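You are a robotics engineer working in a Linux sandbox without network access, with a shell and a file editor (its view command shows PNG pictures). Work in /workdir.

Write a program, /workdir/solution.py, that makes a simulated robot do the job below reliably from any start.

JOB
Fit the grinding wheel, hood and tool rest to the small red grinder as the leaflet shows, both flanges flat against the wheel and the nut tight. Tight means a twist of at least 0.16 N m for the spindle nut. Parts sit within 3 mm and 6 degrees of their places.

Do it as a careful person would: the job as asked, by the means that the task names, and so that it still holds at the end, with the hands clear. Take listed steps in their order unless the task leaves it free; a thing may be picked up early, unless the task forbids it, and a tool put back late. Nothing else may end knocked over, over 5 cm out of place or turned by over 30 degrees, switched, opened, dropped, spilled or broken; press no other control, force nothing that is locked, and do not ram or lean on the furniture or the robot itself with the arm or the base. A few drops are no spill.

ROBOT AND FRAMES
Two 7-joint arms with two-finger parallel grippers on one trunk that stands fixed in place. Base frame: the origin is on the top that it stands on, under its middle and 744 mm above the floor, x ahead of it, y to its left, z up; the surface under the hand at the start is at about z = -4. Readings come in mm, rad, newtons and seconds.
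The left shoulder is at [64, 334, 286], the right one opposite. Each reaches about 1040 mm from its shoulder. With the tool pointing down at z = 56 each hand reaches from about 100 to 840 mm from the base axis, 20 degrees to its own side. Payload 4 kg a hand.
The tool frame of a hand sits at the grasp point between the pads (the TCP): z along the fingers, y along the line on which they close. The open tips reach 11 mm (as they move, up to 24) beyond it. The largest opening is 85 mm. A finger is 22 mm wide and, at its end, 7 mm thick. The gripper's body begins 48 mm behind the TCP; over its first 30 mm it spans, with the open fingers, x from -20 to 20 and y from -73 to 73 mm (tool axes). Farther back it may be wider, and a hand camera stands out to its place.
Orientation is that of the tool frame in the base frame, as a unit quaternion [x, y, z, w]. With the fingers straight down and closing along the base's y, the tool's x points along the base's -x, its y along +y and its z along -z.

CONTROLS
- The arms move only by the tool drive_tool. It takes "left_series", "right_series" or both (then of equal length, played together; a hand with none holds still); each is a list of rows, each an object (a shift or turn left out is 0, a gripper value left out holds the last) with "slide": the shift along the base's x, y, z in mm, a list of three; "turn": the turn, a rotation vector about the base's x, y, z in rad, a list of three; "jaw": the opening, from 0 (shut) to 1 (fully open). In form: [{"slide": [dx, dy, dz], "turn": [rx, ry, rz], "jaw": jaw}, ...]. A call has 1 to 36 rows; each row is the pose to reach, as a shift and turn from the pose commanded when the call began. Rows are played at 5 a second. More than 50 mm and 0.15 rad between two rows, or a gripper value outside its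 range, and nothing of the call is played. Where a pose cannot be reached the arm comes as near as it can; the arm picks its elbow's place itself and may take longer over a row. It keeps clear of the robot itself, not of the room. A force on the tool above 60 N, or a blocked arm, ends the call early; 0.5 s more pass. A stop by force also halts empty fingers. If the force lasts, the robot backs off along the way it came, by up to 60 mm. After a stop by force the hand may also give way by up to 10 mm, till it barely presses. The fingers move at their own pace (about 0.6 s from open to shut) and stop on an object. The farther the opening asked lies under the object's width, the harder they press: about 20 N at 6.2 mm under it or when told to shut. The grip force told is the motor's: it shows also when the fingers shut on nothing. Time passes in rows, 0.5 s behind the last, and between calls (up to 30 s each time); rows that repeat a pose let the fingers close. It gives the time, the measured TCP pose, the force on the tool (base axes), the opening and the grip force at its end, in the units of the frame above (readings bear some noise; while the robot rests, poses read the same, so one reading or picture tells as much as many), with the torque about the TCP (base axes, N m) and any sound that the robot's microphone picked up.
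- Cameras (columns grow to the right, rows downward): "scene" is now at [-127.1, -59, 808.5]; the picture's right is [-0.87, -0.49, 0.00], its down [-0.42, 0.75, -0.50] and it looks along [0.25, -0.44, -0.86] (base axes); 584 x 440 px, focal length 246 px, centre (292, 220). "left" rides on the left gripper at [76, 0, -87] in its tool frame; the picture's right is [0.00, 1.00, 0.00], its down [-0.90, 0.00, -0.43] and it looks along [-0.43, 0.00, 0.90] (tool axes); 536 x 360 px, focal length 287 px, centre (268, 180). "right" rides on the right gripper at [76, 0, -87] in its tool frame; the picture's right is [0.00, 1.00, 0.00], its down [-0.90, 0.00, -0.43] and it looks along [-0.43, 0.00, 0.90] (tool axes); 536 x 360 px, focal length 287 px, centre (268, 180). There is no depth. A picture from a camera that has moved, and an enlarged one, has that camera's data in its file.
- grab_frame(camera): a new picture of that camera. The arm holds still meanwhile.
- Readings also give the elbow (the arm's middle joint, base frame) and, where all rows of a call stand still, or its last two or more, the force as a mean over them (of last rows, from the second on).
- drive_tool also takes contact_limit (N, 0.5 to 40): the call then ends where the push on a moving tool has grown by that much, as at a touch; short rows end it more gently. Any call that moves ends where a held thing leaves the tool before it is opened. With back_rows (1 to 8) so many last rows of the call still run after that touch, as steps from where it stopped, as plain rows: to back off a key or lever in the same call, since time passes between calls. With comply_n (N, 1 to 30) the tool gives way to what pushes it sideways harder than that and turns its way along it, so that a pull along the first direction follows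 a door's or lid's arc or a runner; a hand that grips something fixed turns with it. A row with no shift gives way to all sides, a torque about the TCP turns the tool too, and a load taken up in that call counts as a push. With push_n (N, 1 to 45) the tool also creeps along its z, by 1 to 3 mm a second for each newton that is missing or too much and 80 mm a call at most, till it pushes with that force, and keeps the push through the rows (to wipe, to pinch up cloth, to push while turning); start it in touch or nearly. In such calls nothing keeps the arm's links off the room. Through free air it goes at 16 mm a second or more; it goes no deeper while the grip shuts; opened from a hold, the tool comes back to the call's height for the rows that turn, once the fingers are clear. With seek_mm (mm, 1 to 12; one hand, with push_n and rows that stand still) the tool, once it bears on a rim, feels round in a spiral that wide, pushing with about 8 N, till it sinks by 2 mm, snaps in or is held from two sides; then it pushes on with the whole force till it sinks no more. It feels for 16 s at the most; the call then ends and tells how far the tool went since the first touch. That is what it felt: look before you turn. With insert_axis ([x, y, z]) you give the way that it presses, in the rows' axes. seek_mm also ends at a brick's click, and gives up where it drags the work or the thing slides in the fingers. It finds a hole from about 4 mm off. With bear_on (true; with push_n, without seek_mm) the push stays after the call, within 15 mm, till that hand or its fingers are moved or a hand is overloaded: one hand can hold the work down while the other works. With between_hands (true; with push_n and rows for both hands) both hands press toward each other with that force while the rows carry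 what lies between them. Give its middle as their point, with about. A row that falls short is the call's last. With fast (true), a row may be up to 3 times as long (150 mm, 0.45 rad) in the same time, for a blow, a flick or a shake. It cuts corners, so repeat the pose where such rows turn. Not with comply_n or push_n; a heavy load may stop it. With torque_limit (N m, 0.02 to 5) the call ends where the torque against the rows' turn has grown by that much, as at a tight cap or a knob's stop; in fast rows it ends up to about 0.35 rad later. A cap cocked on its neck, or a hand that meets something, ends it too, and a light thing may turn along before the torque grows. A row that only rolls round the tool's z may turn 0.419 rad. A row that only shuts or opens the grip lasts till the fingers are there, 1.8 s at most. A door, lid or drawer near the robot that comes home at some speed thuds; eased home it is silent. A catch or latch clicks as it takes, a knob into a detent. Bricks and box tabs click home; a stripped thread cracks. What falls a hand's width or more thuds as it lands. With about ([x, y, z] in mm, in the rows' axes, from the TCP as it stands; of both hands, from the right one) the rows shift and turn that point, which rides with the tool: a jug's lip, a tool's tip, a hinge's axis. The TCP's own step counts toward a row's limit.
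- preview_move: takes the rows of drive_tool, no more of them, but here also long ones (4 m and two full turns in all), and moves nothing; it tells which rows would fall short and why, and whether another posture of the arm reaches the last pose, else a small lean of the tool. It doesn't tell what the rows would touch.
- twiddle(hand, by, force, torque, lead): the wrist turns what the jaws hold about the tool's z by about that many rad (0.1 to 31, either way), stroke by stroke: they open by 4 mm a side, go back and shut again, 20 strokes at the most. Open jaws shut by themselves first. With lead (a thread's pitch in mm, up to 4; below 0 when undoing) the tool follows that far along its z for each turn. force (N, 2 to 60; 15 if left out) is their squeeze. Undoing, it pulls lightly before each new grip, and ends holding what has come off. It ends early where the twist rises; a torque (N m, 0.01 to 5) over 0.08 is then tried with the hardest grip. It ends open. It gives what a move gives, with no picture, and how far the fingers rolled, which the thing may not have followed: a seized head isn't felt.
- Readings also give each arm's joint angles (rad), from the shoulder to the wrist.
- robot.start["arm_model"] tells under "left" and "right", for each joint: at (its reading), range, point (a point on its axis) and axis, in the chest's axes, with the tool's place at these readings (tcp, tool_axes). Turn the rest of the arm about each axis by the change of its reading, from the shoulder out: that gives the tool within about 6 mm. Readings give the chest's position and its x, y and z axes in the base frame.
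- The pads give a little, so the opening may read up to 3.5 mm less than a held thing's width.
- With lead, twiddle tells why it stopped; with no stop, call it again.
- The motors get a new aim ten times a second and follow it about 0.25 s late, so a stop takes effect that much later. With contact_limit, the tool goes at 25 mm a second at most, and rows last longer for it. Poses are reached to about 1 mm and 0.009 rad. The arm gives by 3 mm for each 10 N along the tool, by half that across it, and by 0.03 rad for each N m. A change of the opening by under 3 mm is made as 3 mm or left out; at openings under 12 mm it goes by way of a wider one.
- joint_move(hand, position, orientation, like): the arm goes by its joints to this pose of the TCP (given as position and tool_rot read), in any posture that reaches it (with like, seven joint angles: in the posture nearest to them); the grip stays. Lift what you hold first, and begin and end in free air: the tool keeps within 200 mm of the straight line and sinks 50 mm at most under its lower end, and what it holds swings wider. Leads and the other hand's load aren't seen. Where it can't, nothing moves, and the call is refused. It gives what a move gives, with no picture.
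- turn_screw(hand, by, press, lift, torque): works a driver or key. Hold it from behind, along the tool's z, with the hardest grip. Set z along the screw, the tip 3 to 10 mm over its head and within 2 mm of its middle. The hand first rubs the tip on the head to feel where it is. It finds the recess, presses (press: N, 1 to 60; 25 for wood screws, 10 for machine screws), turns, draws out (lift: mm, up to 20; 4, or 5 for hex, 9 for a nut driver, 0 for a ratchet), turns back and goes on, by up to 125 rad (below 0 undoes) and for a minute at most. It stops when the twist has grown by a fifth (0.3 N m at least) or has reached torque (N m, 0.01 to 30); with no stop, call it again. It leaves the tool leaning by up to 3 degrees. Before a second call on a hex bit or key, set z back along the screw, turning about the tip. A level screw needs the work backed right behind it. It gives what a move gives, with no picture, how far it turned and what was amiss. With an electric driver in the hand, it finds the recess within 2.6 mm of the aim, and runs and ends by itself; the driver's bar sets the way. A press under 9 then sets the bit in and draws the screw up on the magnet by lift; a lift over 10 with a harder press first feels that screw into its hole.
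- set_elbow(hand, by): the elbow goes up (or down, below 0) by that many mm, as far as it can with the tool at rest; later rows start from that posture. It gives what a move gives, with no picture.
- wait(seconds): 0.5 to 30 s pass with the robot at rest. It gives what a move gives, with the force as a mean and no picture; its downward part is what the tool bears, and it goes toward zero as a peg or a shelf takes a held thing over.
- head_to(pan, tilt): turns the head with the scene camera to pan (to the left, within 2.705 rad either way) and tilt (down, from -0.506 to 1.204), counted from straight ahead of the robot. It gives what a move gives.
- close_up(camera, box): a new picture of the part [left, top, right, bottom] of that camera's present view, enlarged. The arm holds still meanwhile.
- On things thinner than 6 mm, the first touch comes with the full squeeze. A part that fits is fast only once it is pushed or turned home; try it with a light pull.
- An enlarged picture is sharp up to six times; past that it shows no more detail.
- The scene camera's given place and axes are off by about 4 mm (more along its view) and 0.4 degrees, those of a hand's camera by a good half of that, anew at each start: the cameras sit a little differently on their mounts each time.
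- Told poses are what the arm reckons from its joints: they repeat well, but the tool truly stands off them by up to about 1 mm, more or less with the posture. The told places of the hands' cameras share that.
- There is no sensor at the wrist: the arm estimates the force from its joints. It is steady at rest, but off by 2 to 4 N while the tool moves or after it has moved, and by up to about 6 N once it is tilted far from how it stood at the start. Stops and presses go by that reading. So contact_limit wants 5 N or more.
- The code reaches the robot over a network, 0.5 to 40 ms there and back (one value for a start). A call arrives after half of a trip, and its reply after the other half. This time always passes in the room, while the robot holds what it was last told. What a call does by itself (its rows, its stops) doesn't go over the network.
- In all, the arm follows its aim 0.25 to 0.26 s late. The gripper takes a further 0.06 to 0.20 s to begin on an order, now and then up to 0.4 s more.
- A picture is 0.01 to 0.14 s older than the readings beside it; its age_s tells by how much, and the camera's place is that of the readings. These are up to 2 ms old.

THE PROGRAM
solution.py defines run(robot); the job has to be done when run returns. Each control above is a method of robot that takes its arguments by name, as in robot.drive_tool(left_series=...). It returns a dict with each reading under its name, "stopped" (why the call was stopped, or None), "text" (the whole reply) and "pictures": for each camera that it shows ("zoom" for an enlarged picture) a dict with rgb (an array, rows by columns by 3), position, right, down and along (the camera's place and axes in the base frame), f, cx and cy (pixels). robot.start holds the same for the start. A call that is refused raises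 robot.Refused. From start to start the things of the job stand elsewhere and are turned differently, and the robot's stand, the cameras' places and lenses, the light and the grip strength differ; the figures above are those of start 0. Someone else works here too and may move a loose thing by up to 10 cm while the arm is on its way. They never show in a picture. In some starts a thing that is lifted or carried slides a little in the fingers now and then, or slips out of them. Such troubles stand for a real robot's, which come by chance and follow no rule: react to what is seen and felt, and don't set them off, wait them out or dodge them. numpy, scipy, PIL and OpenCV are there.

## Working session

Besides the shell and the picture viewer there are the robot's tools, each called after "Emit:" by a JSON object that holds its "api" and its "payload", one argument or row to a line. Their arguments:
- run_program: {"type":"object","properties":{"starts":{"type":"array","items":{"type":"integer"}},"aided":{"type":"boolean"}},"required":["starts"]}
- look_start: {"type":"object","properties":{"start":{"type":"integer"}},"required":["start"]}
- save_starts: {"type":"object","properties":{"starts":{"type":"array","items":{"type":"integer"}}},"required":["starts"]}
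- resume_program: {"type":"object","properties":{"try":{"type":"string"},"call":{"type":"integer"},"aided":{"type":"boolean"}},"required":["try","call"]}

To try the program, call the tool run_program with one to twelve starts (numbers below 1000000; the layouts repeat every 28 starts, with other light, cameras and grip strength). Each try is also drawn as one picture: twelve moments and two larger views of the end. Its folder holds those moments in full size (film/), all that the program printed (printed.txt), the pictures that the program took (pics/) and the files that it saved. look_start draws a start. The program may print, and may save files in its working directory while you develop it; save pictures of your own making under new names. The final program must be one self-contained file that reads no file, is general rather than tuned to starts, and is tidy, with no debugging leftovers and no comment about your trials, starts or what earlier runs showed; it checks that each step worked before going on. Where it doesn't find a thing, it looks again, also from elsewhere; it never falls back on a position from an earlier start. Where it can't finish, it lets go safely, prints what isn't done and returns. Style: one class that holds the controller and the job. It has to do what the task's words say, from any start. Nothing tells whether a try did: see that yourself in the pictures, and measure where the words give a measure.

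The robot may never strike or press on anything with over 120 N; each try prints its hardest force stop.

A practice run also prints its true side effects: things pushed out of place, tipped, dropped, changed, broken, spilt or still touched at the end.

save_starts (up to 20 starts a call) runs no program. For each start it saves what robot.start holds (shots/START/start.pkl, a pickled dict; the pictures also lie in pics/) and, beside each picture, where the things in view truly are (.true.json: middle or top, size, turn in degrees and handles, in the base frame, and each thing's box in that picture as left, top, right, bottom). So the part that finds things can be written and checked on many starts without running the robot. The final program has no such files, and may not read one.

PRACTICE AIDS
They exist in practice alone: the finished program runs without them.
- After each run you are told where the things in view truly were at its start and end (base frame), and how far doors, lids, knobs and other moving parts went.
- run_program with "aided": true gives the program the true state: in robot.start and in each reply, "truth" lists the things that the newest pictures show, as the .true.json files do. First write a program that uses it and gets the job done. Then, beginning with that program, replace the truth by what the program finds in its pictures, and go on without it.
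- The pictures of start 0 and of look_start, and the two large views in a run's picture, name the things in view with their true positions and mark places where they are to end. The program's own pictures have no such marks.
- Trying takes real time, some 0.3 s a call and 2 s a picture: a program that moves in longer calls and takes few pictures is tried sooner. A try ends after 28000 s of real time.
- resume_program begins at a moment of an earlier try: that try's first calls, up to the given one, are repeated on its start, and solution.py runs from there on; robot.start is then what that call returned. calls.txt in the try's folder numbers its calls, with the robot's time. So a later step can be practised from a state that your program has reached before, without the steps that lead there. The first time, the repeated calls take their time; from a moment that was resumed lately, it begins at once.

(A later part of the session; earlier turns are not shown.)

```bash
cd /workdir && cat src/g_job.py
```

```text
# ---------------------------------------------------------------- the job

COARSE, FINE = (5, 3, 2, 1.2, 0.7, 0.4), (2, 1.3, 0.8, 0.5, 0.3, 0.15)
IMPOSSIBLE, REGRASP, GENTLE, TIGHT = 9, 3, 14, 0.16
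READY = shift(360, 0, 120) @ DOWN
Held = collections.namedtuple("Held", "name pose width")


class Trouble(Exception):
    """A step did not work."""


class Stuck(Trouble):
    """The arm does not get where it should."""


class Hopeless(Trouble):
    """No further try would help."""


MISHAPS = (Trouble, ValueError)  # the latter comes from pictures that nothing can be made of


class Fitter:
    """Drives the robot, keeps track of where things are, and does the job."""

    def __init__(self, robot):
        self.robot, self.state = robot, robot.start
        self.hand, self.parked, self.held = HANDS[0], set(), None
        self.aim = {hand: self.tool(hand) for hand in HANDS}
        self.shoulder = {hand: np.array([*robot.start["arm_model"][hand]["point"][0][:2], 0])
                         + robot.start["chest position"] for hand in HANDS}
        self.home = {hand: polar(self.shoulder[hand], self.aim[hand], 0)[0] for hand in HANDS}
        self.lens = {hand: inverse(self.aim[hand]) @ view_of(robot.start["pictures"][hand])["camera"]
                     for hand in HANDS}
        self.mount = {camera: np.eye(4) for camera in (*HANDS, "scene")}
        self.size, self.bench, self.racked = 1.0, -4.0, list(STACK)
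        self.things = {"bench": (BENCH, shift(z=self.bench)), "trunk": (TRUNK, np.eye(4))}
        self.open_room, self.bare, self.blocked = np.zeros(len(COMPASS)), [], []
        for hand in HANDS:
            self.things[hand] = (COLUMN, shift(*self.shoulder[hand][:2]) @ turn(-np.pi / 2 * Y))
            self.note_open([self.shoulder[hand], self.aim[hand][:3, 3], -200 * X])

    # ------------------------------------------------------------ moving

    def call(self, control, **arguments):
        try:
            reply = getattr(self.robot, control)(**arguments)
        except self.robot.Refused as refusal:
            raise Stuck(f"{control} was refused: {refusal}") from refusal
        if "right_position" in reply:
            self.state = reply
        return reply

    def tool(self, hand=None):
        hand = hand or self.hand
        return pose_of(self.state[hand + "_position"], Rotation.from_quat(self.state[hand + "_tool_rot"]).as_matrix())

    def reading(self, name):
        return np.float64(self.state[f"{self.hand}_{name}"])

    def lag(self):
        """The shift and turn by which the tool stands off its aim."""
        return difference(self.aim[self.hand], self.tool())

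    def play(self, poses, opening=None, **feeling):
        """Drives the working hand through the poses. Only a move that feels its way may end early."""
        jaw = {} if opening is None else {"jaw": float(min(opening / FULL_OPENING, 1))}
        for first in range(0, len(poses), 36):
            steps = [difference(self.aim[self.hand], pose) for pose in poses[first:first + 36]]
            steps = [(slide.round(1), spin.round(3)) for slide, spin in steps]  # the robot takes them no finer
            rows = [{"slide": slide.tolist(), "turn": spin.tolist(), **jaw} for slide, spin in steps]
            stopped = self.call("drive_tool", **{self.hand + "_series": rows}, **feeling)["stopped"]
            self.aim[self.hand] = self.tool() if stopped else nudged(self.aim[self.hand], *steps[-1])
            if self.held and abs(self.reading("gripper_width") - self.held.width) > 1.5:
                self.held = self.held._replace(width=self.reading("gripper_width"))
                raise Trouble(f"the {self.held.name} has slipped")
            if stopped and not feeling:
                raise Stuck(stopped)
            if stopped:
                return

    def move(self, goal, step=40, **options):
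        """Drives the working hand to the goal in a straight line, by so many mm a row."""
        start = self.aim[self.hand]
        slide, spin = difference(start, goal)
        count = int(max(np.linalg.norm(slide), 290 * np.linalg.norm(spin)) / step) + 1
        self.play([nudged(start, slide * k / count, spin * k / count) for k in range(1, count + 1)], **options)

    def slide(self, way, **options):
        self.move(nudged(self.aim[self.hand], way), **options)

    def jaw(self, opening):
        self.play([self.aim[self.hand]], opening)

    def by_joints(self, goal, joints):
        stopped = self.call("joint_move", hand=self.hand, position=goal[:3, 3].tolist(),
                            orientation=Rotation.from_matrix(goal[:3, :3]).as_quat().tolist(),
                            like=(joints * JOINT_SIGNS[self.hand]).tolist())["stopped"]
        self.aim[self.hand] = self.tool() if stopped else goal
        if stopped:
            raise Stuck(stopped)

    def posture(self, course):
        """Joint angles for the first pose of a course, with the upper arm not rolled over."""
        joints = strain(self.shoulder[self.hand], np.array([course]))[1][0]
        if abs(joints[2]) > np.pi / 2:
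            joints[:3] = wrap(joints[0] + np.pi), -joints[1], wrap(joints[2] + np.pi)
        return joints

    def right_wrist(self):
        """Turns a wrist that has bent backward over to its usual side, in free air."""
        if self.reading("joint angles")[5] < 0:
            self.slide(max(250 - self.tool()[2, 3], 0) * Z, step=GENTLE)
            self.fold(self.aim[self.hand], self.posture([self.aim[self.hand]]))

    def travel(self, course, opening=None):
        """Takes the working hand up, round its shoulder and down to the first pose of a course."""
        self.right_wrist()
        shoulder, goal, joints = self.shoulder[self.hand], course[0], self.posture(course)
        last_joint = self.reading("joint angles")[6] * JOINT_SIGNS[self.hand][6]
        ends = [(self.aim[self.hand], last_joint), (goal, joints[6])]

        def arc(level, hump, sag, sway, count):
            start, end = (polar(shoulder, shift(z=max(level - pose[2, 3], 0)) @ pose, last) for pose, last in ends)
            values = np.linspace(start, end, count)
            values[:, :3] += np.outer(np.sin(np.linspace(0, np.pi, count)), (sway, -sag * values[:, 1].mean(), hump))
            return [from_polar(shoulder, row) for row in values]

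        shapes = np.array([(level, hump, *bow) for level in np.geomspace(55, 480, 14) for hump in (0, 130)
                           for bow in ((0, 0), (0.25, 0), (-0.3, 0), (0, 0.3), (0, -0.3))])
        arcs = np.array([arc(*shape, 14) for shape in shapes])
        crowding = self.crowding(arcs, hand_balls(self.held.width if self.held else FULL_OPENING) + (0, 0, 0, 6, 15))
        if self.held:
            crowding += self.crowding(shift(z=-12) @ arcs, self.load_balls())
        stretch = strain(shoulder, arcs.reshape(-1, 1, 4, 4))[0].reshape(len(arcs), -1)
        tightest = crowding.max(1).clip(min(crowding[0, [0, -1]].max(), 1))
        best = np.argmin(tightest + crowding.mean(1) + 0.3 * (stretch.mean(1) + stretch.max(1).clip(1))
                         + np.abs(shapes) @ (0.002, 0.002, 0.2, 0.3))
        step = GENTLE if self.held or tightest[best] > 0.8 else 40
        strides = np.linalg.norm([difference(*pair) for pair in itertools.pairwise(arc(*shapes[best], 21))], axis=2)
        poses = arc(*shapes[best], int(20 * (strides * (1, 300)).max() / step) + 2)
        try:
            self.move(poses[0], step)
            self.call("set_elbow", hand=self.hand, by=400)  # an elbow left to one side winds the shoulder up
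            self.play(poses[1:], opening)
            self.arrive(self.posture([poses[-1], *course]))
            self.move(goal, step)
            self.arrive(joints)
        except Stuck:
            self.blocked.append(goal)
            raise

    def arrive(self, joints):
        """Finishes by the joints a move that fell short, unless something is in the way."""
        (slide, spin), force = self.lag(), self.reading("contact_force")
        if np.linalg.norm(force) > 22:
            self.move(nudged(self.tool(), 30 * unit(force)), GENTLE)
            raise Stuck("something is in the hand's way")
        if np.linalg.norm(slide) > 2.2 or np.linalg.norm(spin) > 0.03:
            goal, self.aim[self.hand] = self.aim[self.hand], self.tool()
            self.by_joints(goal, joints)

    def fold(self, goal, joints):
        """Goes through free air by the joints, or in a straight line where the robot finds no such way."""
        try:
            self.by_joints(goal, joints)
        except Stuck:
            self.move(goal)

    def park(self):
        """Folds the working arm up over its column, on the side where it began."""
        base = shift(*self.shoulder[self.hand]) @ turn(self.home[self.hand] * Z)
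        if self.parked or self.aim[self.hand][2, 3] < 300:
            self.travel([base @ READY])
        self.fold(base @ shift(z=UPPER_ARM) @ turn(0.3 * Y) @ shift(z=FOREARM) @ turn(1.8 * Y)
                  @ shift(z=HAND) @ ABOUT_FACE, np.array([self.home[self.hand], 0, 0, 0.3, 0, 1.8, 0]))
        self.parked.add(self.hand)

    def use(self, hand):
        """Makes this hand the working one, with the other out of the way."""
        if hand != self.hand and self.hand not in self.parked:
            self.park()
        self.hand = hand
        if hand in self.parked:
            ready = shift(*self.shoulder[hand]) @ turn(self.home[hand] * Z) @ READY
            self.fold(ready, self.posture([ready]))
            self.parked.remove(hand)

    # ------------------------------------------------------------ keeping clear

    def note_open(self, points, margin=110):
        """Widens the part of the room that is known to be free of walls."""
        self.open_room = np.maximum(self.open_room, (points @ COMPASS.T).max(0) + margin)

    def beyond(self, points):
        """How far points lie outside the open room."""
        return (points @ COMPASS.T - self.open_room).max(-1)

    def room(self, points, enough=np.inf, skip=()):
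        """How far points are from the nearest thing."""
        return functools.reduce(np.minimum, (gaps(*thing, points, enough)
                                             for name, thing in self.things.items() if name not in skip))

    def load_balls(self):
        """Balls that wrap the held part, in the form of the hand's."""
        points = carry(self.held.pose, PARTS[self.held.name].model["edge"][::5, :3])
        return np.column_stack([points, np.full((len(points), 2), 6)])

    def overhung(self):
        """Whether the hand or its load would meet the grinder or the wheel on the way straight up."""
        points = carry(self.tool(), np.vstack([hand_balls(self.held.width), self.load_balls()])[:, :3])
        others = self.things.keys() - {"grinder", "wheel"}
        return self.room(points + np.arange(15, 130, 8)[:, None, None] * Z, skip=others).min() < 0

    def crowding(self, tools, balls, skip=()):
        """A cost for each tool pose, by how near the balls that it carries come to anything."""
        points = balls[:, :3] @ np.swapaxes(tools[..., :3, :3], -1, -2) + tools[..., None, :3, 3]
        radii, wanted = balls[:, 3:].T
        large = radii > 0.4 * radii.max()
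        beyond = self.beyond(points[..., large, :]) + radii[large]
        return (squeeze(self.room(points, radii + wanted, skip) - radii, wanted).max(-1)
                + (beyond.max(-1).clip(0) / 25) ** 2)

    def effort(self, courses, widths, skip=()):
        """The cost of each course for each hand, with the fingers at these openings."""
        courses = np.array(courses)
        balls = np.unique(np.vstack([hand_balls(width) for width in widths]), axis=0)
        crowding = self.crowding(courses, balls, skip).max(1)
        for pose in self.blocked:
            crowding += 3 * np.exp(-(((courses - pose) / (0.4, 0.4, 0.4, 40)) ** 2).sum((2, 3))).max(1)
        return np.array([strain(self.shoulder[hand], courses)[0] + crowding for hand in HANDS])

    def choose(self, costs):
        """Takes up the hand with the cheapest option, and returns that option's number."""
        costs = costs + [[0.4 * (hand in self.parked)] for hand in HANDS]
        side, option = np.unravel_index(costs.argmin(), costs.shape)
        if costs[side, option] > IMPOSSIBLE:
            raise Trouble("neither hand gets there")
        self.use(HANDS[side])
        return option

    # ------------------------------------------------------------ looking

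    def picture(self, camera=None, box=None):
        camera = camera or self.hand
        screens = [thing for name, thing in self.things.items() if name not in ("bench", "trunk")]
        if camera in HANDS:
            screens += [self.things["trunk"], (fingers(self.state[camera + "_gripper_width"]), self.tool(camera))]
        if box is None:
            picture = self.call("grab_frame", camera=camera)["pictures"][camera]
        else:
            picture = self.call("close_up", camera=camera, box=box)["pictures"]["zoom"]
        return dict(view_of(picture, self.mount[camera], screens), source=camera)

    def blank_view(self):
        """The working hand's camera as it stands now, for choosing a close-up without a new picture."""
        return dict(view_of(self.robot.start["pictures"][self.hand]), source=self.hand,
                    camera=self.tool() @ self.lens[self.hand] @ self.mount[self.hand])

    def enlarge(self, view, points, margin):
        """A close-up, from where the view was taken, of these points and margin mm round them."""
        frame = np.array(view["rgb"].shape[1::-1])
        pixels = project(view, points)
        margin *= view["f"] / np.linalg.norm(np.mean(points, 0) - view["camera"][:3, 3])
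        low, high = (pixels.min(0) - margin).clip(0, frame), (pixels.max(0) + margin).clip(0, frame)
        extent = frame * np.clip(((high - low) / frame).max(), 0.2, 1)
        corner = ((low + high - extent) / 2).clip(0, frame - extent)
        return self.picture(view["source"], [int(edge) for edge in (*corner, *(corner + extent))])

    def calibrate(self):
        """Finds how the working hand's camera sits on its mount, from where it sees the fingers."""
        shots = []
        for opening, box in ((30, [148, 160, 388, 320]), (FULL_OPENING, None)):
            self.jaw(opening)
            view = dict(self.picture(box=box), screens=())
            shots.append((view, fingers(self.reading("gripper_width")), self.tool()))

        def mount(values):
            return shift(*values[:3]) @ turn_about(110 * Z, values[3:])

        def attempt(guess):
            values, counts = fit(lambda trial: [(dict(view, camera=view["camera"] @ guess @ mount(trial)), *rest)
                                                for view, *rest in shots], (3, 3, 4, 0.002, 0.002, 0.004), (3, *FINE))
            return share(counts), guess @ mount(values)

        guesses = [shift(z=along) for along in (-4, 4)]
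        self.mount[self.hand] = self.mount[self.hand] @ best_of(map(attempt, guesses))[1]
< truncated lines 289-683 >
...           print(trouble)

    def clear_away(self, name):
        """Takes a part off the spindle again, and leaves it on the bench."""
        ways, starts = grasps(name, self.size), likenesses(name, self.things[name][1])
        costs = self.ease(name, starts, ways, after=APPROACH) + [way.cost for way in ways]
        start, way = divmod(self.choose(costs.reshape(len(HANDS), -1)), len(ways))
        self.take(name, Plan(self.hand, ways[way], starts[start], None, False))
        self.free_hand()

    # ------------------------------------------------------------ fitting a part

    def measure_held(self):
        """Measures, in the same pictures, how the part has slid or swung in the fingers and where the grinder is."""
        name, tool = self.held.name, self.tool()
        model, guess = PARTS[name].model, tool @ self.held.pose
        wide = self.picture()
        views = [wide, self.enlarge(wide, carry(guess, model["edge"][:, :3]), 20)]
        pads = tool @ shift(z=tip_reach(self.held.width) - 7) @ turn(np.arctan2(-tool[2, 0], -tool[2, 2]) * Y)

        def slipped(slip, swing=0, cant=0, give=1, flip=ALONE):
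            spread = (0.04 + abs(swing), 0.3, 0.03 + 2 * give, 0.007 + abs(cant), 0.0005 + 0.05 * give, 0.003, 0.005)
            start, local = pads @ shift(z=slip) @ turn(swing * Y + cant * X), inverse(pads) @ guess @ flip
            confirmed, moved = refine(views[1:], [(model, local)], start, spread, FINE, pads[:3, :3])
            placed, doubt = rigid(moved) @ local, 0.15 + 0.003 * abs(slip) + 0.1 * (abs(swing) + (flip is ABOUT_FACE))
            doubt += not in_grip(model, inverse(tool) @ placed, self.held.width)
            return confirmed + resemblance(views[1], model, placed) - give * doubt, placed

        swings = [0] if name in STACK else (0, -0.12, 0.12)
        best = best_of([slipped(0, give=0), slipped(0, flip=ABOUT_FACE)]
                       + [slipped(slip, swing) for slip in range(-8, 28, 4) for swing in swings])
        if best[0] < 1.2:
            turns = [(swing, 0) for swing in np.linspace(-1.5, 1.5, 16)] + [(0, cant) for cant in swings[1:]]
            best = best_of([best] + [slipped(slip, *angles) for slip in (0, 6, 12) for angles in turns])
        confirmed, pose = best
        if confirmed < 0.6:
            raise Trouble(f"the {name} does not show in the fingers")
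        self.held = self.held._replace(pose=inverse(tool) @ pose)
        if np.linalg.norm(difference(guess, pose)[1]) > 0.3:
            raise Trouble(f"the {name} is the wrong way round in the fingers")
        for view in views:
            view["screens"].append((model, pose))
        self.remeasure_grinder(views)

    def remeasure_grinder(self, views):
        confirmed, pose = refine(views, [(GRINDER, ALONE)], self.things["grinder"][1],
                                 (0.5, 0.5, 0, 0, 0, 0.001, 0), FINE)
        if confirmed > 0.3:
            self.things["grinder"] = (GRINDER, pose)

    def short_of(self, home, way):
        """How far the tool stands from a pose, along the way back from it."""
        return difference(home, self.tool())[0] @ way

    def push_home(self, home, way, margin, guided=np.inf):
        """Pushes the held part on, and lets the hand feel round where it catches within the guided stretch.
        Tells whether it got within margin of home."""
        for _ in range(5):
            self.slide((margin - 3 - self.short_of(home, way)) * way, step=2, contact_limit=9)
            self.move(nudged(self.tool(), -5 * way), step=2)
            if self.short_of(home, way) > margin and self.lag()[0] @ way > 2.2:
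                if self.short_of(home, way) > guided:
                    break
                self.play([self.tool()] * 5, push_n=10, seek_mm=5, insert_axis=(-way).tolist())
            if self.short_of(home, way) < margin:
                return self.short_of(home, way) > -8
        return False

    def ease_on_wheel(self, home, way):
        """The wheel would tip in the fingers under a push, so it is tried lightly on the bush, place by place."""
        meeting = PARTS["wheel"].width * self.size
        for across, up, _ in (0 * Z, *circle(0, 1.6)[1::3], *circle(0, 3)[::2]):
            end = nudged(home, across * np.cross(way, Z) + up * Z)
            self.move(nudged(end, (meeting + 3) * way), step=3)
            self.move(nudged(end, (meeting - 6) * way), step=2)
            if self.lag()[0] @ way < 2.4:
                self.move(nudged(self.tool(), -(self.short_of(home, way) + 1) * way), step=2)
                if self.short_of(home, way) < 4.5:
                    return True
        return False

    def start_thread(self, way):
        """Turns the nut onto the thread, and tells by a light pull whether it has taken."""
        self.slide(-3.5 * way, step=2)
        self.play([self.round_spindle(-0.12 * k) @ self.aim[self.hand] for k in range(1, 6)])
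        self.move(nudged(self.tool(), 5 * way), step=2)
        return self.lag()[0] @ way < -2.5

    def insert(self, name, goal):
        """Brings the held part to its seat."""
        rolled = inverse(self.way_in(name)[0]) @ goal
        self.travel(self.stages(name) @ goal @ inverse(rigid(self.held.pose)))
        for aside in (0, 0, 0) if name in STACK else (0, *circle(0, 3.5)[1::3], *circle(0, 7)[::2]):
            self.measure_held()
            seat, way, gate = self.way_in(name)
            home = nudged(seat, aside) @ rolled @ inverse(rigid(self.held.pose))
            self.move(nudged(home, (gate + 4) * way), GENTLE)
            if name == "wheel":
                done = self.ease_on_wheel(home, way)
            elif name == "nut":
                done = self.push_home(home, way, gate - 4.5) and self.start_thread(way)
            else:
                done = self.push_home(home, way, 3, np.inf if name in STACK else gate / 2)
            if done:
                return
            self.slide((gate + 10 - self.short_of(home, way)) * way, step=4)
        self.blocked.append(home)
        raise Trouble(f"the {name} does not go to its seat")

    def off_seat(self, name):
        """How far, in mm and rad, a part stood from its seat when it was last seen."""
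        seat, middle = self.way_in(name)[0], shift(*self.size * PARTS[name].model["middle"])
        offsets = np.linalg.norm([difference(seat @ middle, pose @ middle)
                                  for pose in likenesses(name, self.things[name][1])], axis=2)
        return offsets[offsets[:, 1].argmin()]

    def seated(self, name):
        """A ring may stand out as long as the outer flange is still to push it home; the hood has play."""
        distance, angle = self.off_seat(name)
        return distance < (11 if name in STACK[:-2] else 6 if name == "hood" else 4.5) and angle < 0.105

    def inspect(self, name):
        """Looks at a part that should be on its seat, and tells how far off it is."""
        seat, way, _ = self.way_in(name)
        if name in STACK:
            guess = nudged(seat, difference(seat, self.things[name][1])[0] @ way * way)
            spread = (1, 0.2, 0.1, 0, 0.01, 0.01, 0)
        else:
            guess, spread = seat, (0.3, 0.5, 0.5, 0.01, 0.002, 0.01, 0) if name == "hood" else (1, 1, 0, 0, 0, 0.02, 0)
        self.sight(name, guess, spread, seat[:3, :3])
        return self.off_seat(name)[0]

    def bush_outside(self):
        """The wheel can squeeze the bush out through its bore. Tells whether it shows in front of the wheel."""
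        outside = self.things["grinder"][1] @ shift(x=SPINDLE_END - 12)
        if self.close_look("bush", self.blank_view(), [outside])[0] > 0.55:
            with contextlib.suppress(Hopeless):
                self.locate("bush", [outside[:3, 3]] * 2, [outside])
        return not self.seated("bush")

    # ------------------------------------------------------------ tightening the nut

    def reach_nut(self):
        """Puts the open fingers round the nut, and returns the poses of a stroke that turns it."""
        seat, width = self.way_in("nut")[0], PARTS["nut"].width * self.size
        options = [(shift(x=out) @ turn(lean * Y) @ side @ DOWN @ shift(z=over - tip_reach(width)),
                    np.linspace(middle + sweep / 2, middle - sweep / 2, int(sweep / 0.14) + 2),
                    out / 10 + 2 * lean ** 2 + 0.5 * (side is ABOUT_FACE) - sweep + middle ** 2 - over / 20)
                   for out, over in ((4, 8), (8, 8)) for lean in (0, 0.2, 0.4) for side in (ALONE, ABOUT_FACE)
                   for sweep in (1.2, 0.8, 0.5) for middle in (0, -0.3, 0.3, -0.6, 0.6)]
        courses = [[seat @ turn(rolls[0] * X) @ tool @ APPROACH[1],
                    *(seat @ turn(roll * X) @ tool for roll in (rolls[0], rolls.mean(), rolls[-1]))]
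                   for tool, rolls, _ in options]
        choice = self.choose(self.effort(courses, (width, width + PLAY), ["nut"]) + [cost for *_, cost in options])
        tool, rolls, _ = options[choice]
        self.travel(courses[choice], FULL_OPENING)
        self.remeasure_grinder([self.picture()])
        stroke = [self.way_in("nut")[0] @ turn(roll * X) @ tool for roll in rolls]
        self.move(stroke[0], GENTLE, opening=width + PLAY)
        return stroke

    def turn_nut(self, stroke, push):
        """Grips, turns, opens and goes back, till the strokes come to half a turn."""
        for _ in range(0, 22, len(stroke) - 1):
            self.jaw(0)
            self.play([nudged(pose, -push * self.way_in("nut")[1]) for pose in stroke[1:]])
            self.jaw(PARTS["nut"].width * self.size + PLAY)
            self.play(stroke[-2::-1])

    def thumb_nut(self, stroke, press):
        """Presses one pad of the open hand on the nut's rim, harder than a weak grip can, and draws it along.
        Returns the twist that the nut bears, in N m."""
        radius = PARTS["nut"].radius * self.size
        aside, sink = FULL_OPENING / 2 - radius - 2, tip_reach(2 * radius) - tip_reach(FULL_OPENING) + 3
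        options = [(pose @ shift(0, side * aside, sink), side * pose[:3, 1]) for pose in stroke[:6] for side in (-1, 1)]
        costs = self.effort([[pose] for pose, _ in options], [FULL_OPENING], ["nut"])[HANDS.index(self.hand)]
        pose, onto = options[np.argmin(costs + [abs(onto[2]) for _, onto in options])]
        along = np.cross(self.way_in("nut")[1], onto)
        pose = nudged(pose, -6 * along)
        self.jaw(FULL_OPENING)
        self.move(pose, GENTLE)
        idle = self.reading("contact_force")
        for depth in range(6, 40, 2):
            self.move(nudged(pose, depth * onto), step=3)
            if (idle - self.reading("contact_force")) @ onto > press:
                break
        self.slide(15 * along, step=2)
        drag = (idle - self.reading("contact_force")) @ along
        self.slide(-depth * onto, step=3)
        self.move(stroke[0], GENTLE)
        return drag * radius / 1000

    def tighten(self):
        """Turns the nut down till it is seen to go no farther, and bears more twist than is asked."""
        stroke = self.reach_nut()
        way, least, stalls, presses, tight = self.way_in("nut")[1], np.inf, 0, [30, 34, 38, 40, 40], False
        while presses and not tight and stalls < 6:
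            gap = self.inspect("nut")
            out = self.things["nut"][1][:3, 3] @ way
            stalls, least = (0, out) if out < least - 0.35 else (stalls + 1, least)
            tight = stalls and gap < 3 and self.thumb_nut(stroke, presses.pop(0)) > 1.4 * TIGHT
            if not tight:
                self.turn_nut(stroke[:5] if gap < 2 else stroke, 1 if gap < 6 else 3)
        if gap > 3:
            raise Trouble("the nut does not run down the thread")
        if not tight:
            print("the nut turns no farther, but its twist reads low")
        self.move(self.aim[self.hand] @ APPROACH[1], step=10)

    # ------------------------------------------------------------ the whole job

    def recover(self, name):
        """Empties the hand and looks for a part afresh, outward from where it last was."""
        self.free_hand()
        if self.held:
            raise Trouble(f"the {name} cannot be put down")
        if name in self.racked:
            with contextlib.suppress(Hopeless):
                self.find("rack", [self.things["rack"][1][:3, 3]])
        last = self.forget(name)
        middle = carry(last, PARTS[name].model["middle"])
        try:
            self.locate(name, [middle, middle, *circle(middle, 170)[::4], *circle(middle, 360)[::2], middle], [last])
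        finally:
            self.things.setdefault(name, (PARTS[name].model, last))

    def advance(self, name):
        """Takes a part one step toward its seat. Tells whether it is fitted then."""
        if name == "bush" and self.on_spindle(self.things["wheel"][1]):
            self.clear_away(name if self.on_spindle(self.things[name][1]) else "wheel")
            return False
        if not (self.on_spindle(self.things[name][1]) if name == "nut" else self.seated(name)):
            plan = self.plan(name)
            self.take(name, plan)
            if not plan.final:
                self.set_down(plan.goal)
                self.let_go()
                return False
            self.insert(name, plan.goal)
            self.let_go()
        if name == "nut":
            self.tighten()
        self.jaw(FULL_OPENING)
        self.inspect(name)
        if not self.seated(name):
            raise Trouble(f"the {name} is off its seat")
        if name == "wheel" and self.bush_outside():
            print("the bush has come out of the wheel")
            self.fit_part("bush")
            return False
        self.note(name, self.way_in(name)[0] @ sized(self.size))
        return True

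    def fit_part(self, name):
        amiss, troubles = False, set()
        for _ in range(24):
            try:
                if amiss:
                    self.recover(name)
                amiss = False
                if self.advance(name):
                    return
            except Hopeless:
                raise
            except MISHAPS as trouble:
                print(trouble)
                if str(trouble) in troubles:  # what goes wrong twice is tried from another side
                    self.blocked.append(self.aim[self.hand])
                troubles.add(str(trouble))
                amiss = True
        raise Hopeless(f"the {name} cannot be fitted")

    def work(self):
        left = list(PARTS)
        try:
            self.prepare()
            self.survey()
            while left:
                self.fit_part(left[0])
                left.pop(0)
            self.look_at(carry(self.things["grinder"][1], WORKPLACE), 300)
            self.fit_part("hood")  # it sits loose, and may have been touched since
        except MISHAPS as trouble:
            print(f"{trouble}; not fitted: {', '.join(left) or 'nothing'}")
            self.free_hand()


def run(robot):
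    Fitter(robot).work()
```

```bash
cd /workdir && sed -n 289,500p src/g_job.py
```

```text
    def look_at(self, points, distance, earlier=(), lowest=0):
        """Brings a hand camera to where it sees the points, away from the earlier views if it can."""
        target = np.mean(points, 0)
        ways = [(0, 0)] + list(itertools.product((0.3, 0.6), np.arange(8) * np.pi / 4))
        cameras = np.array([shift(*target) @ turn(bearing * Z) @ turn(tilt * Y) @ shift(z=distance)
                            @ turn(spin * Z) @ DOWN @ turn(-0.08 * X)
                            for tilt, bearing in ways for spin in np.arange(12) * np.pi / 6])
        eyes, tools = cameras[:, :3, 3], cameras @ inverse(self.lens[self.hand])
        unseen = np.repeat([np.any([hidden(model, carry(inverse(pose), points), carry(inverse(pose), eye))
                                    for model, pose in self.things.values()], 0).mean() for eye in eyes[::12]], 12)
        costs = self.effort(tools[:, None], [FULL_OPENING]) + 3 * unseen + 3 * (1 - unit(eyes - target)[:, 2])
        costs += 1 + tools[:, 2, 2] + ((lowest - tools[:, 2, 3]).clip(0) / 15) ** 2
        costs += [0.1 * np.linalg.norm(tools[:, :3, 0] - self.aim[hand][:3, 0], axis=1) for hand in HANDS]
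        for view in earlier:
            costs += 2 * np.exp(8 * (unit(eyes - target) @ unit(view["camera"][:3, 3] - target) - 1))
        self.travel([tools[self.choose(costs)]], FULL_OPENING)
        view = self.picture()
        self.bare.append(bare_places(view, self.bench))
        return view

    def views_of(self, places, distance):
        """Yields views of the bench at these places, as far as a hand gets there."""
        views = []
        for place in places:
            centre = np.array([*place[:2], self.bench + 30])
            try:
                views.append(self.look_at(circle(centre, distance / 4), distance, views, self.bench + distance - 110))
            except Trouble:
                continue
            yield views[-1], centre

    def members(self, name):
        if name == "rack":
            return [(RACK, ALONE)] + [(PARTS[part].model, in_rack(part)) for part in self.racked]
        return [({"grinder": GRINDER, "leaflet": LEAFLET}.get(name) or PARTS[name].model, ALONE)]

    def spot(self, name, view, centre, radius):
        """Searches a view for a thing that stands upright, and checks the likely places in close-ups.
        Returns the poses that hold, each after its score, the best first."""
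        lifts, degrees, slack = {
            "grinder": ([shift(z=SPINDLE_HEIGHT) @ shift(x=75)], range(0, 360, 5), 6),
            "leaflet": ([sized(0.94), ALONE, sized(1.06)], range(-150, -29, 4), 8),
            "rack": ([ALONE], range(0, 360, 4), 5)}[name]
        stances = [shift(z=self.bench) @ turn(np.radians(angle) * Z) @ sized(self.size) @ lift
                   for angle in degrees for lift in lifts]
        members, spread = self.members(name), (5, 5, 3 * (name == "leaflet"), 0, 0, 0.1, 0.03 * (name != "rack"))
        view = dict(view, screens=[screen for screen in view["screens"] if screen[0] is not members[0][0]])
        guesses, found = search(view, members, stances, self.bench, slack, centre, radius), []
        for score, pose in guesses:
            if score > max(0.25, 0.7 * guesses[0][0]):
                pose = refine([view], members, pose, spread, (1.5 * slack, slack, *COARSE[1:4]))[1]
                zoom = self.enlarge(view, carry(pose, members[0][0]["edge"][:, :3]), 20)
                confirmed, pose = refine([zoom], members, pose, spread, COARSE[1:])
                confirmed -= ((size_of(pose) - 1) / 0.2) ** 4
                if confirmed > 0.4 + 0.15 * (name == "leaflet"):
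                    found.append((confirmed + 0.5 * score, pose))
        return ranked(found)

    def note(self, name, pose):
        """Records where a thing is, and with it the things that go with it."""
        model = self.members(name)[0][0]
        self.things[name] = (model, pose)
        self.note_open(carry(pose, model["edge"][:, :3]), 110 if upright(pose) and name not in STACK else 15)
        if name == "rack":
            self.things.update({part: (PARTS[part].model, pose @ in_rack(part)) for part in self.racked})
        if name == "hood" and upright(pose) and pose[2, 3] < self.bench + 80:
            socket = carry(pose, (0, SOCKET_Y, -45))
            self.things["holder"] = (HOLDER, shift(*socket[:2], self.bench) @ turn(heading(pose) * Z)
                                     @ sized(self.size) @ shift(x=50))
        if name == "grinder":
            self.size = size_of(pose)
            self.bench = pose[2, 3] - SPINDLE_HEIGHT * self.size
            self.things["bench"] = (BENCH, shift(z=self.bench))

    def find(self, name, places):
        """Looks for the grinder or the rack round each of the places in turn."""
        for view, centre in self.views_of(places, 440):
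            for _, pose in self.spot(name, view, centre, 330):
                return self.note(name, pose)
        raise Hopeless(f"the {name} is not to be found")

    def close_look(self, name, view, rough):
        """Fits a part in a close-up; it lies near the first of the rough poses, but any way round.
        Returns the best pose's resemblance, the close-up and the likely poses."""
        model, members = PARTS[name].model, self.members(name)
        middle, span = carry(rough[0], model["middle"]), np.linalg.norm(model["half"])
        zoom = dict(self.enlarge(view, [middle], 1.1 * span + 15), screens=())

        def fitted(guess, lean, blur):
            pose = refine([zoom], members, guess, (5, 5, 10, lean, lean, 0.2, 0), np.geomspace(blur, 0.25, 7))[1]
            return evidence(support(zoom, model, pose)), pose

        fits = []
        for tumbled in (False, True):
            stances = [shift(z=middle[2]) @ turn(angle * Z) @ attitude @ sized(self.size) @ shift(*-model["middle"])
                       for attitude in attitudes(name, tumbled) for angle in np.arange(16) * np.pi / 8]
            found = search(zoom, members, stances, middle[2], span / 12, middle, 0.4 * span + 8, keep=8)
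            fits += [fitted(guess, 0.2 * tumbled, span / 12) for guess in rough[:3] + [pose for _, pose in found]]
        for rocking in (0.25, 0.12):
            fits += [fitted(turn_about(carry(pose, model["middle"]), lean) @ pose, 0.2, span / 25)
                     for _, pose in distinct(fits, 2) for lean in circle(0, rocking)[::2]]
        poses = [pose for _, pose in distinct(fits, 6)]
        return resemblance(zoom, model, poses[0]), zoom, poses

    def second_look(self, name, zoom, poses):
        """Checks the poses from a close-up from another side. Returns the best one's resemblance, and it."""
        model = PARTS[name].model
        view = self.look_at(carry(poses[0], model["edge"][::7, :3]), 200 + np.linalg.norm(model["half"]), [zoom])
        _, other, more = self.close_look(name, view, poses)
        both, eyes = [zoom, other], np.array([zoom["camera"][:3, 3], other["camera"][:3, 3]])
        rays = np.array([carry(pose, model["middle"]) for pose in (poses[0], more[0])]) - eyes
        crossing = eyes[0] + rays[0] * np.linalg.lstsq(rays.T, eyes[1] - eyes[0], rcond=None)[0][0]
        moved = [nudged(pose, crossing - carry(pose, model["middle"])) for pose in poses + more]
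        best = best_of(triangulate(both, model, pose) for pose in poses[:2] + more[:2] + moved)
        if name == "tool rest" and upright(best[2]):  # it cannot stand with a slight lean
            erect = shift(*best[2][:3, 3]) @ turn(heading(best[2]) * Z) @ sized(self.size)
            best = triangulate(both, model, erect, 1e-7)
        return best[1:]

    def locate(self, name, places, likely=()):
        """Looks for a part round each of the places in turn, and measures it from two sides."""
        model, members = PARTS[name].model, self.members(name)
        span = np.linalg.norm(model["half"])
        distance, tried = min(12 * span + 30, 440), np.zeros((0, 3))
        stances = [shift(z=self.bench + 5) @ turn(angle * Z) @ sized(self.size) @ standing(model, attitude)
                   for attitude in attitudes(name) for angle in np.arange(0, 2 * np.pi, 2 / np.sqrt(span))]
        for view, centre in self.views_of(places, distance):
            found = search(view, members, stances, self.bench, 0.43 * np.sqrt(span), centre, 0.75 * distance, 60)
            guesses, looks = [*likely, *(pose for score, pose in found if score > 0.65 * found[0][0])], []
            while guesses and len(looks) < 6:
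                middles = np.array([carry(pose, model["middle"]) for pose in guesses])
                near = np.linalg.norm(middles - middles[0], axis=1) < 0.6 * span
                if (np.linalg.norm(tried - middles[0], axis=1) < 0.6 * span).sum() < 3:
                    looks.append(self.close_look(name, view, list(itertools.compress(guesses, near))))
                    tried = np.vstack([tried, middles[0]])
                guesses = list(itertools.compress(guesses, ~near))
            for confirmed, zoom, poses in ranked(looks)[:3]:
                with contextlib.suppress(Trouble):
                    if confirmed > 0.55:
                        confirmed, pose = self.second_look(name, zoom, poses)
                        if confirmed > 0.63:
                            return self.note(name, pose)
        raise Hopeless(f"the {name} is not to be found")

    def head_views(self):
        """Yields views of the bench from the head, each with the place that it looks at."""
        for swing in (0.7, 0):
            self.call("head_to", pan=0.7 * self.robot.start["head pan, tilt"][0] + swing, tilt=0.75)
            view = self.picture("scene")
            yield view, on_level(view, view["centre"], 150)

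    def find_leaflets(self, views, radius):
        """Keeps the arms clear, from now on, of every place where these views show a leaflet."""
        found = [entry for view, centre in views for entry in self.spot("leaflet", view, centre, radius)]
        for _, pose in distinct(found, 3, 300, np.inf):
            self.things[f"leaflet at {pose[:2, 3].round()}"] = (LEAFLET, pose)
            self.note_open(carry(pose, [(-130, 0, 0), (130, 0, 0)]))

    def measure_grinder(self):
        """Measures the grinder's place and the kit's size from three sides, and its height by touch."""
        views = []
        for _ in range(3):
            pose = self.things["grinder"][1]
            views.append(self.look_at(carry(pose, WORKPLACE), 250, views[::2]))
            views.append(self.enlarge(views[-1], carry(pose, [(-30, 0, 0), (SPINDLE_END, 0, 0)]), 30))
            confirmed, pose = refine(views, [(GRINDER, ALONE)], pose, (3, 3, 2, 0, 0, 0.03, 0.02), (3, *FINE))
            self.note("grinder", pose)
        if confirmed < 0.35:
            raise Trouble("the grinder does not look as it should")
        pose = nudged(pose, self.feel_spindle() * Z)
        self.note("grinder", refine(views, [(GRINDER, ALONE)], pose, (3, 3, 0, 0, 0, 0.03, 0.02), FINE)[1])

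    def feel_spindle(self):
        """Touches the spindle with shut fingers, and tells how much higher it is than it seemed."""
        top = self.at_grinder(40, 0, SPINDLE_RADIUS)
        tools = [top @ turn(angle * Z) @ DOWN @ shift(z=-tip_reach(0)) for angle in np.arange(8) * np.pi / 4]
        courses = [tool @ APPROACH[1:] for tool in tools]
        above, touching = course = courses[self.choose(self.effort(shift(z=5) @ courses, [0]))]
        self.travel(course, 0)
        self.move(nudged(touching, 7 * Z))
        self.slide(-18 * Z, step=2, contact_limit=6)
        rise = self.tool()[2, 3] - touching[2, 3]
        self.move(above)
        if abs(rise) > 6:
            raise Trouble("the spindle is not where it seemed to be")
        return rise

    def at_grinder(self, x=0.0, y=0.0, z=0.0):
        """The pose of a place on the grinder that is given at the kit's nominal size."""
        return rigid(self.things["grinder"][1] @ shift(x, y, z))

    def round_grinder(self, side):
        """Places to look at, first those on this side along the spindle."""
        return [self.at_grinder(side * x - 40, y)[:3, 3]
                for x, y in ((310, 20), (310, 20), (-310, 20), (560, 0), (0, 200), (0, -200), (-560, 0), (310, 20))]

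    def prepare(self):
        """Measures the hands' cameras and folds the arms out of the way."""
        for self.hand in HANDS:
            self.calibrate()
            self.parked.clear()
            self.park()
        self.parked.update(HANDS)

    def survey(self):
        """Finds the things of the job, beginning where the head looked at the start."""
        head = view_of(self.robot.start["pictures"]["scene"])
        gaze = on_level(head, head["centre"], self.bench)
        self.find_leaflets(self.head_views(), 520)
        for _ in range(3):
            try:
```

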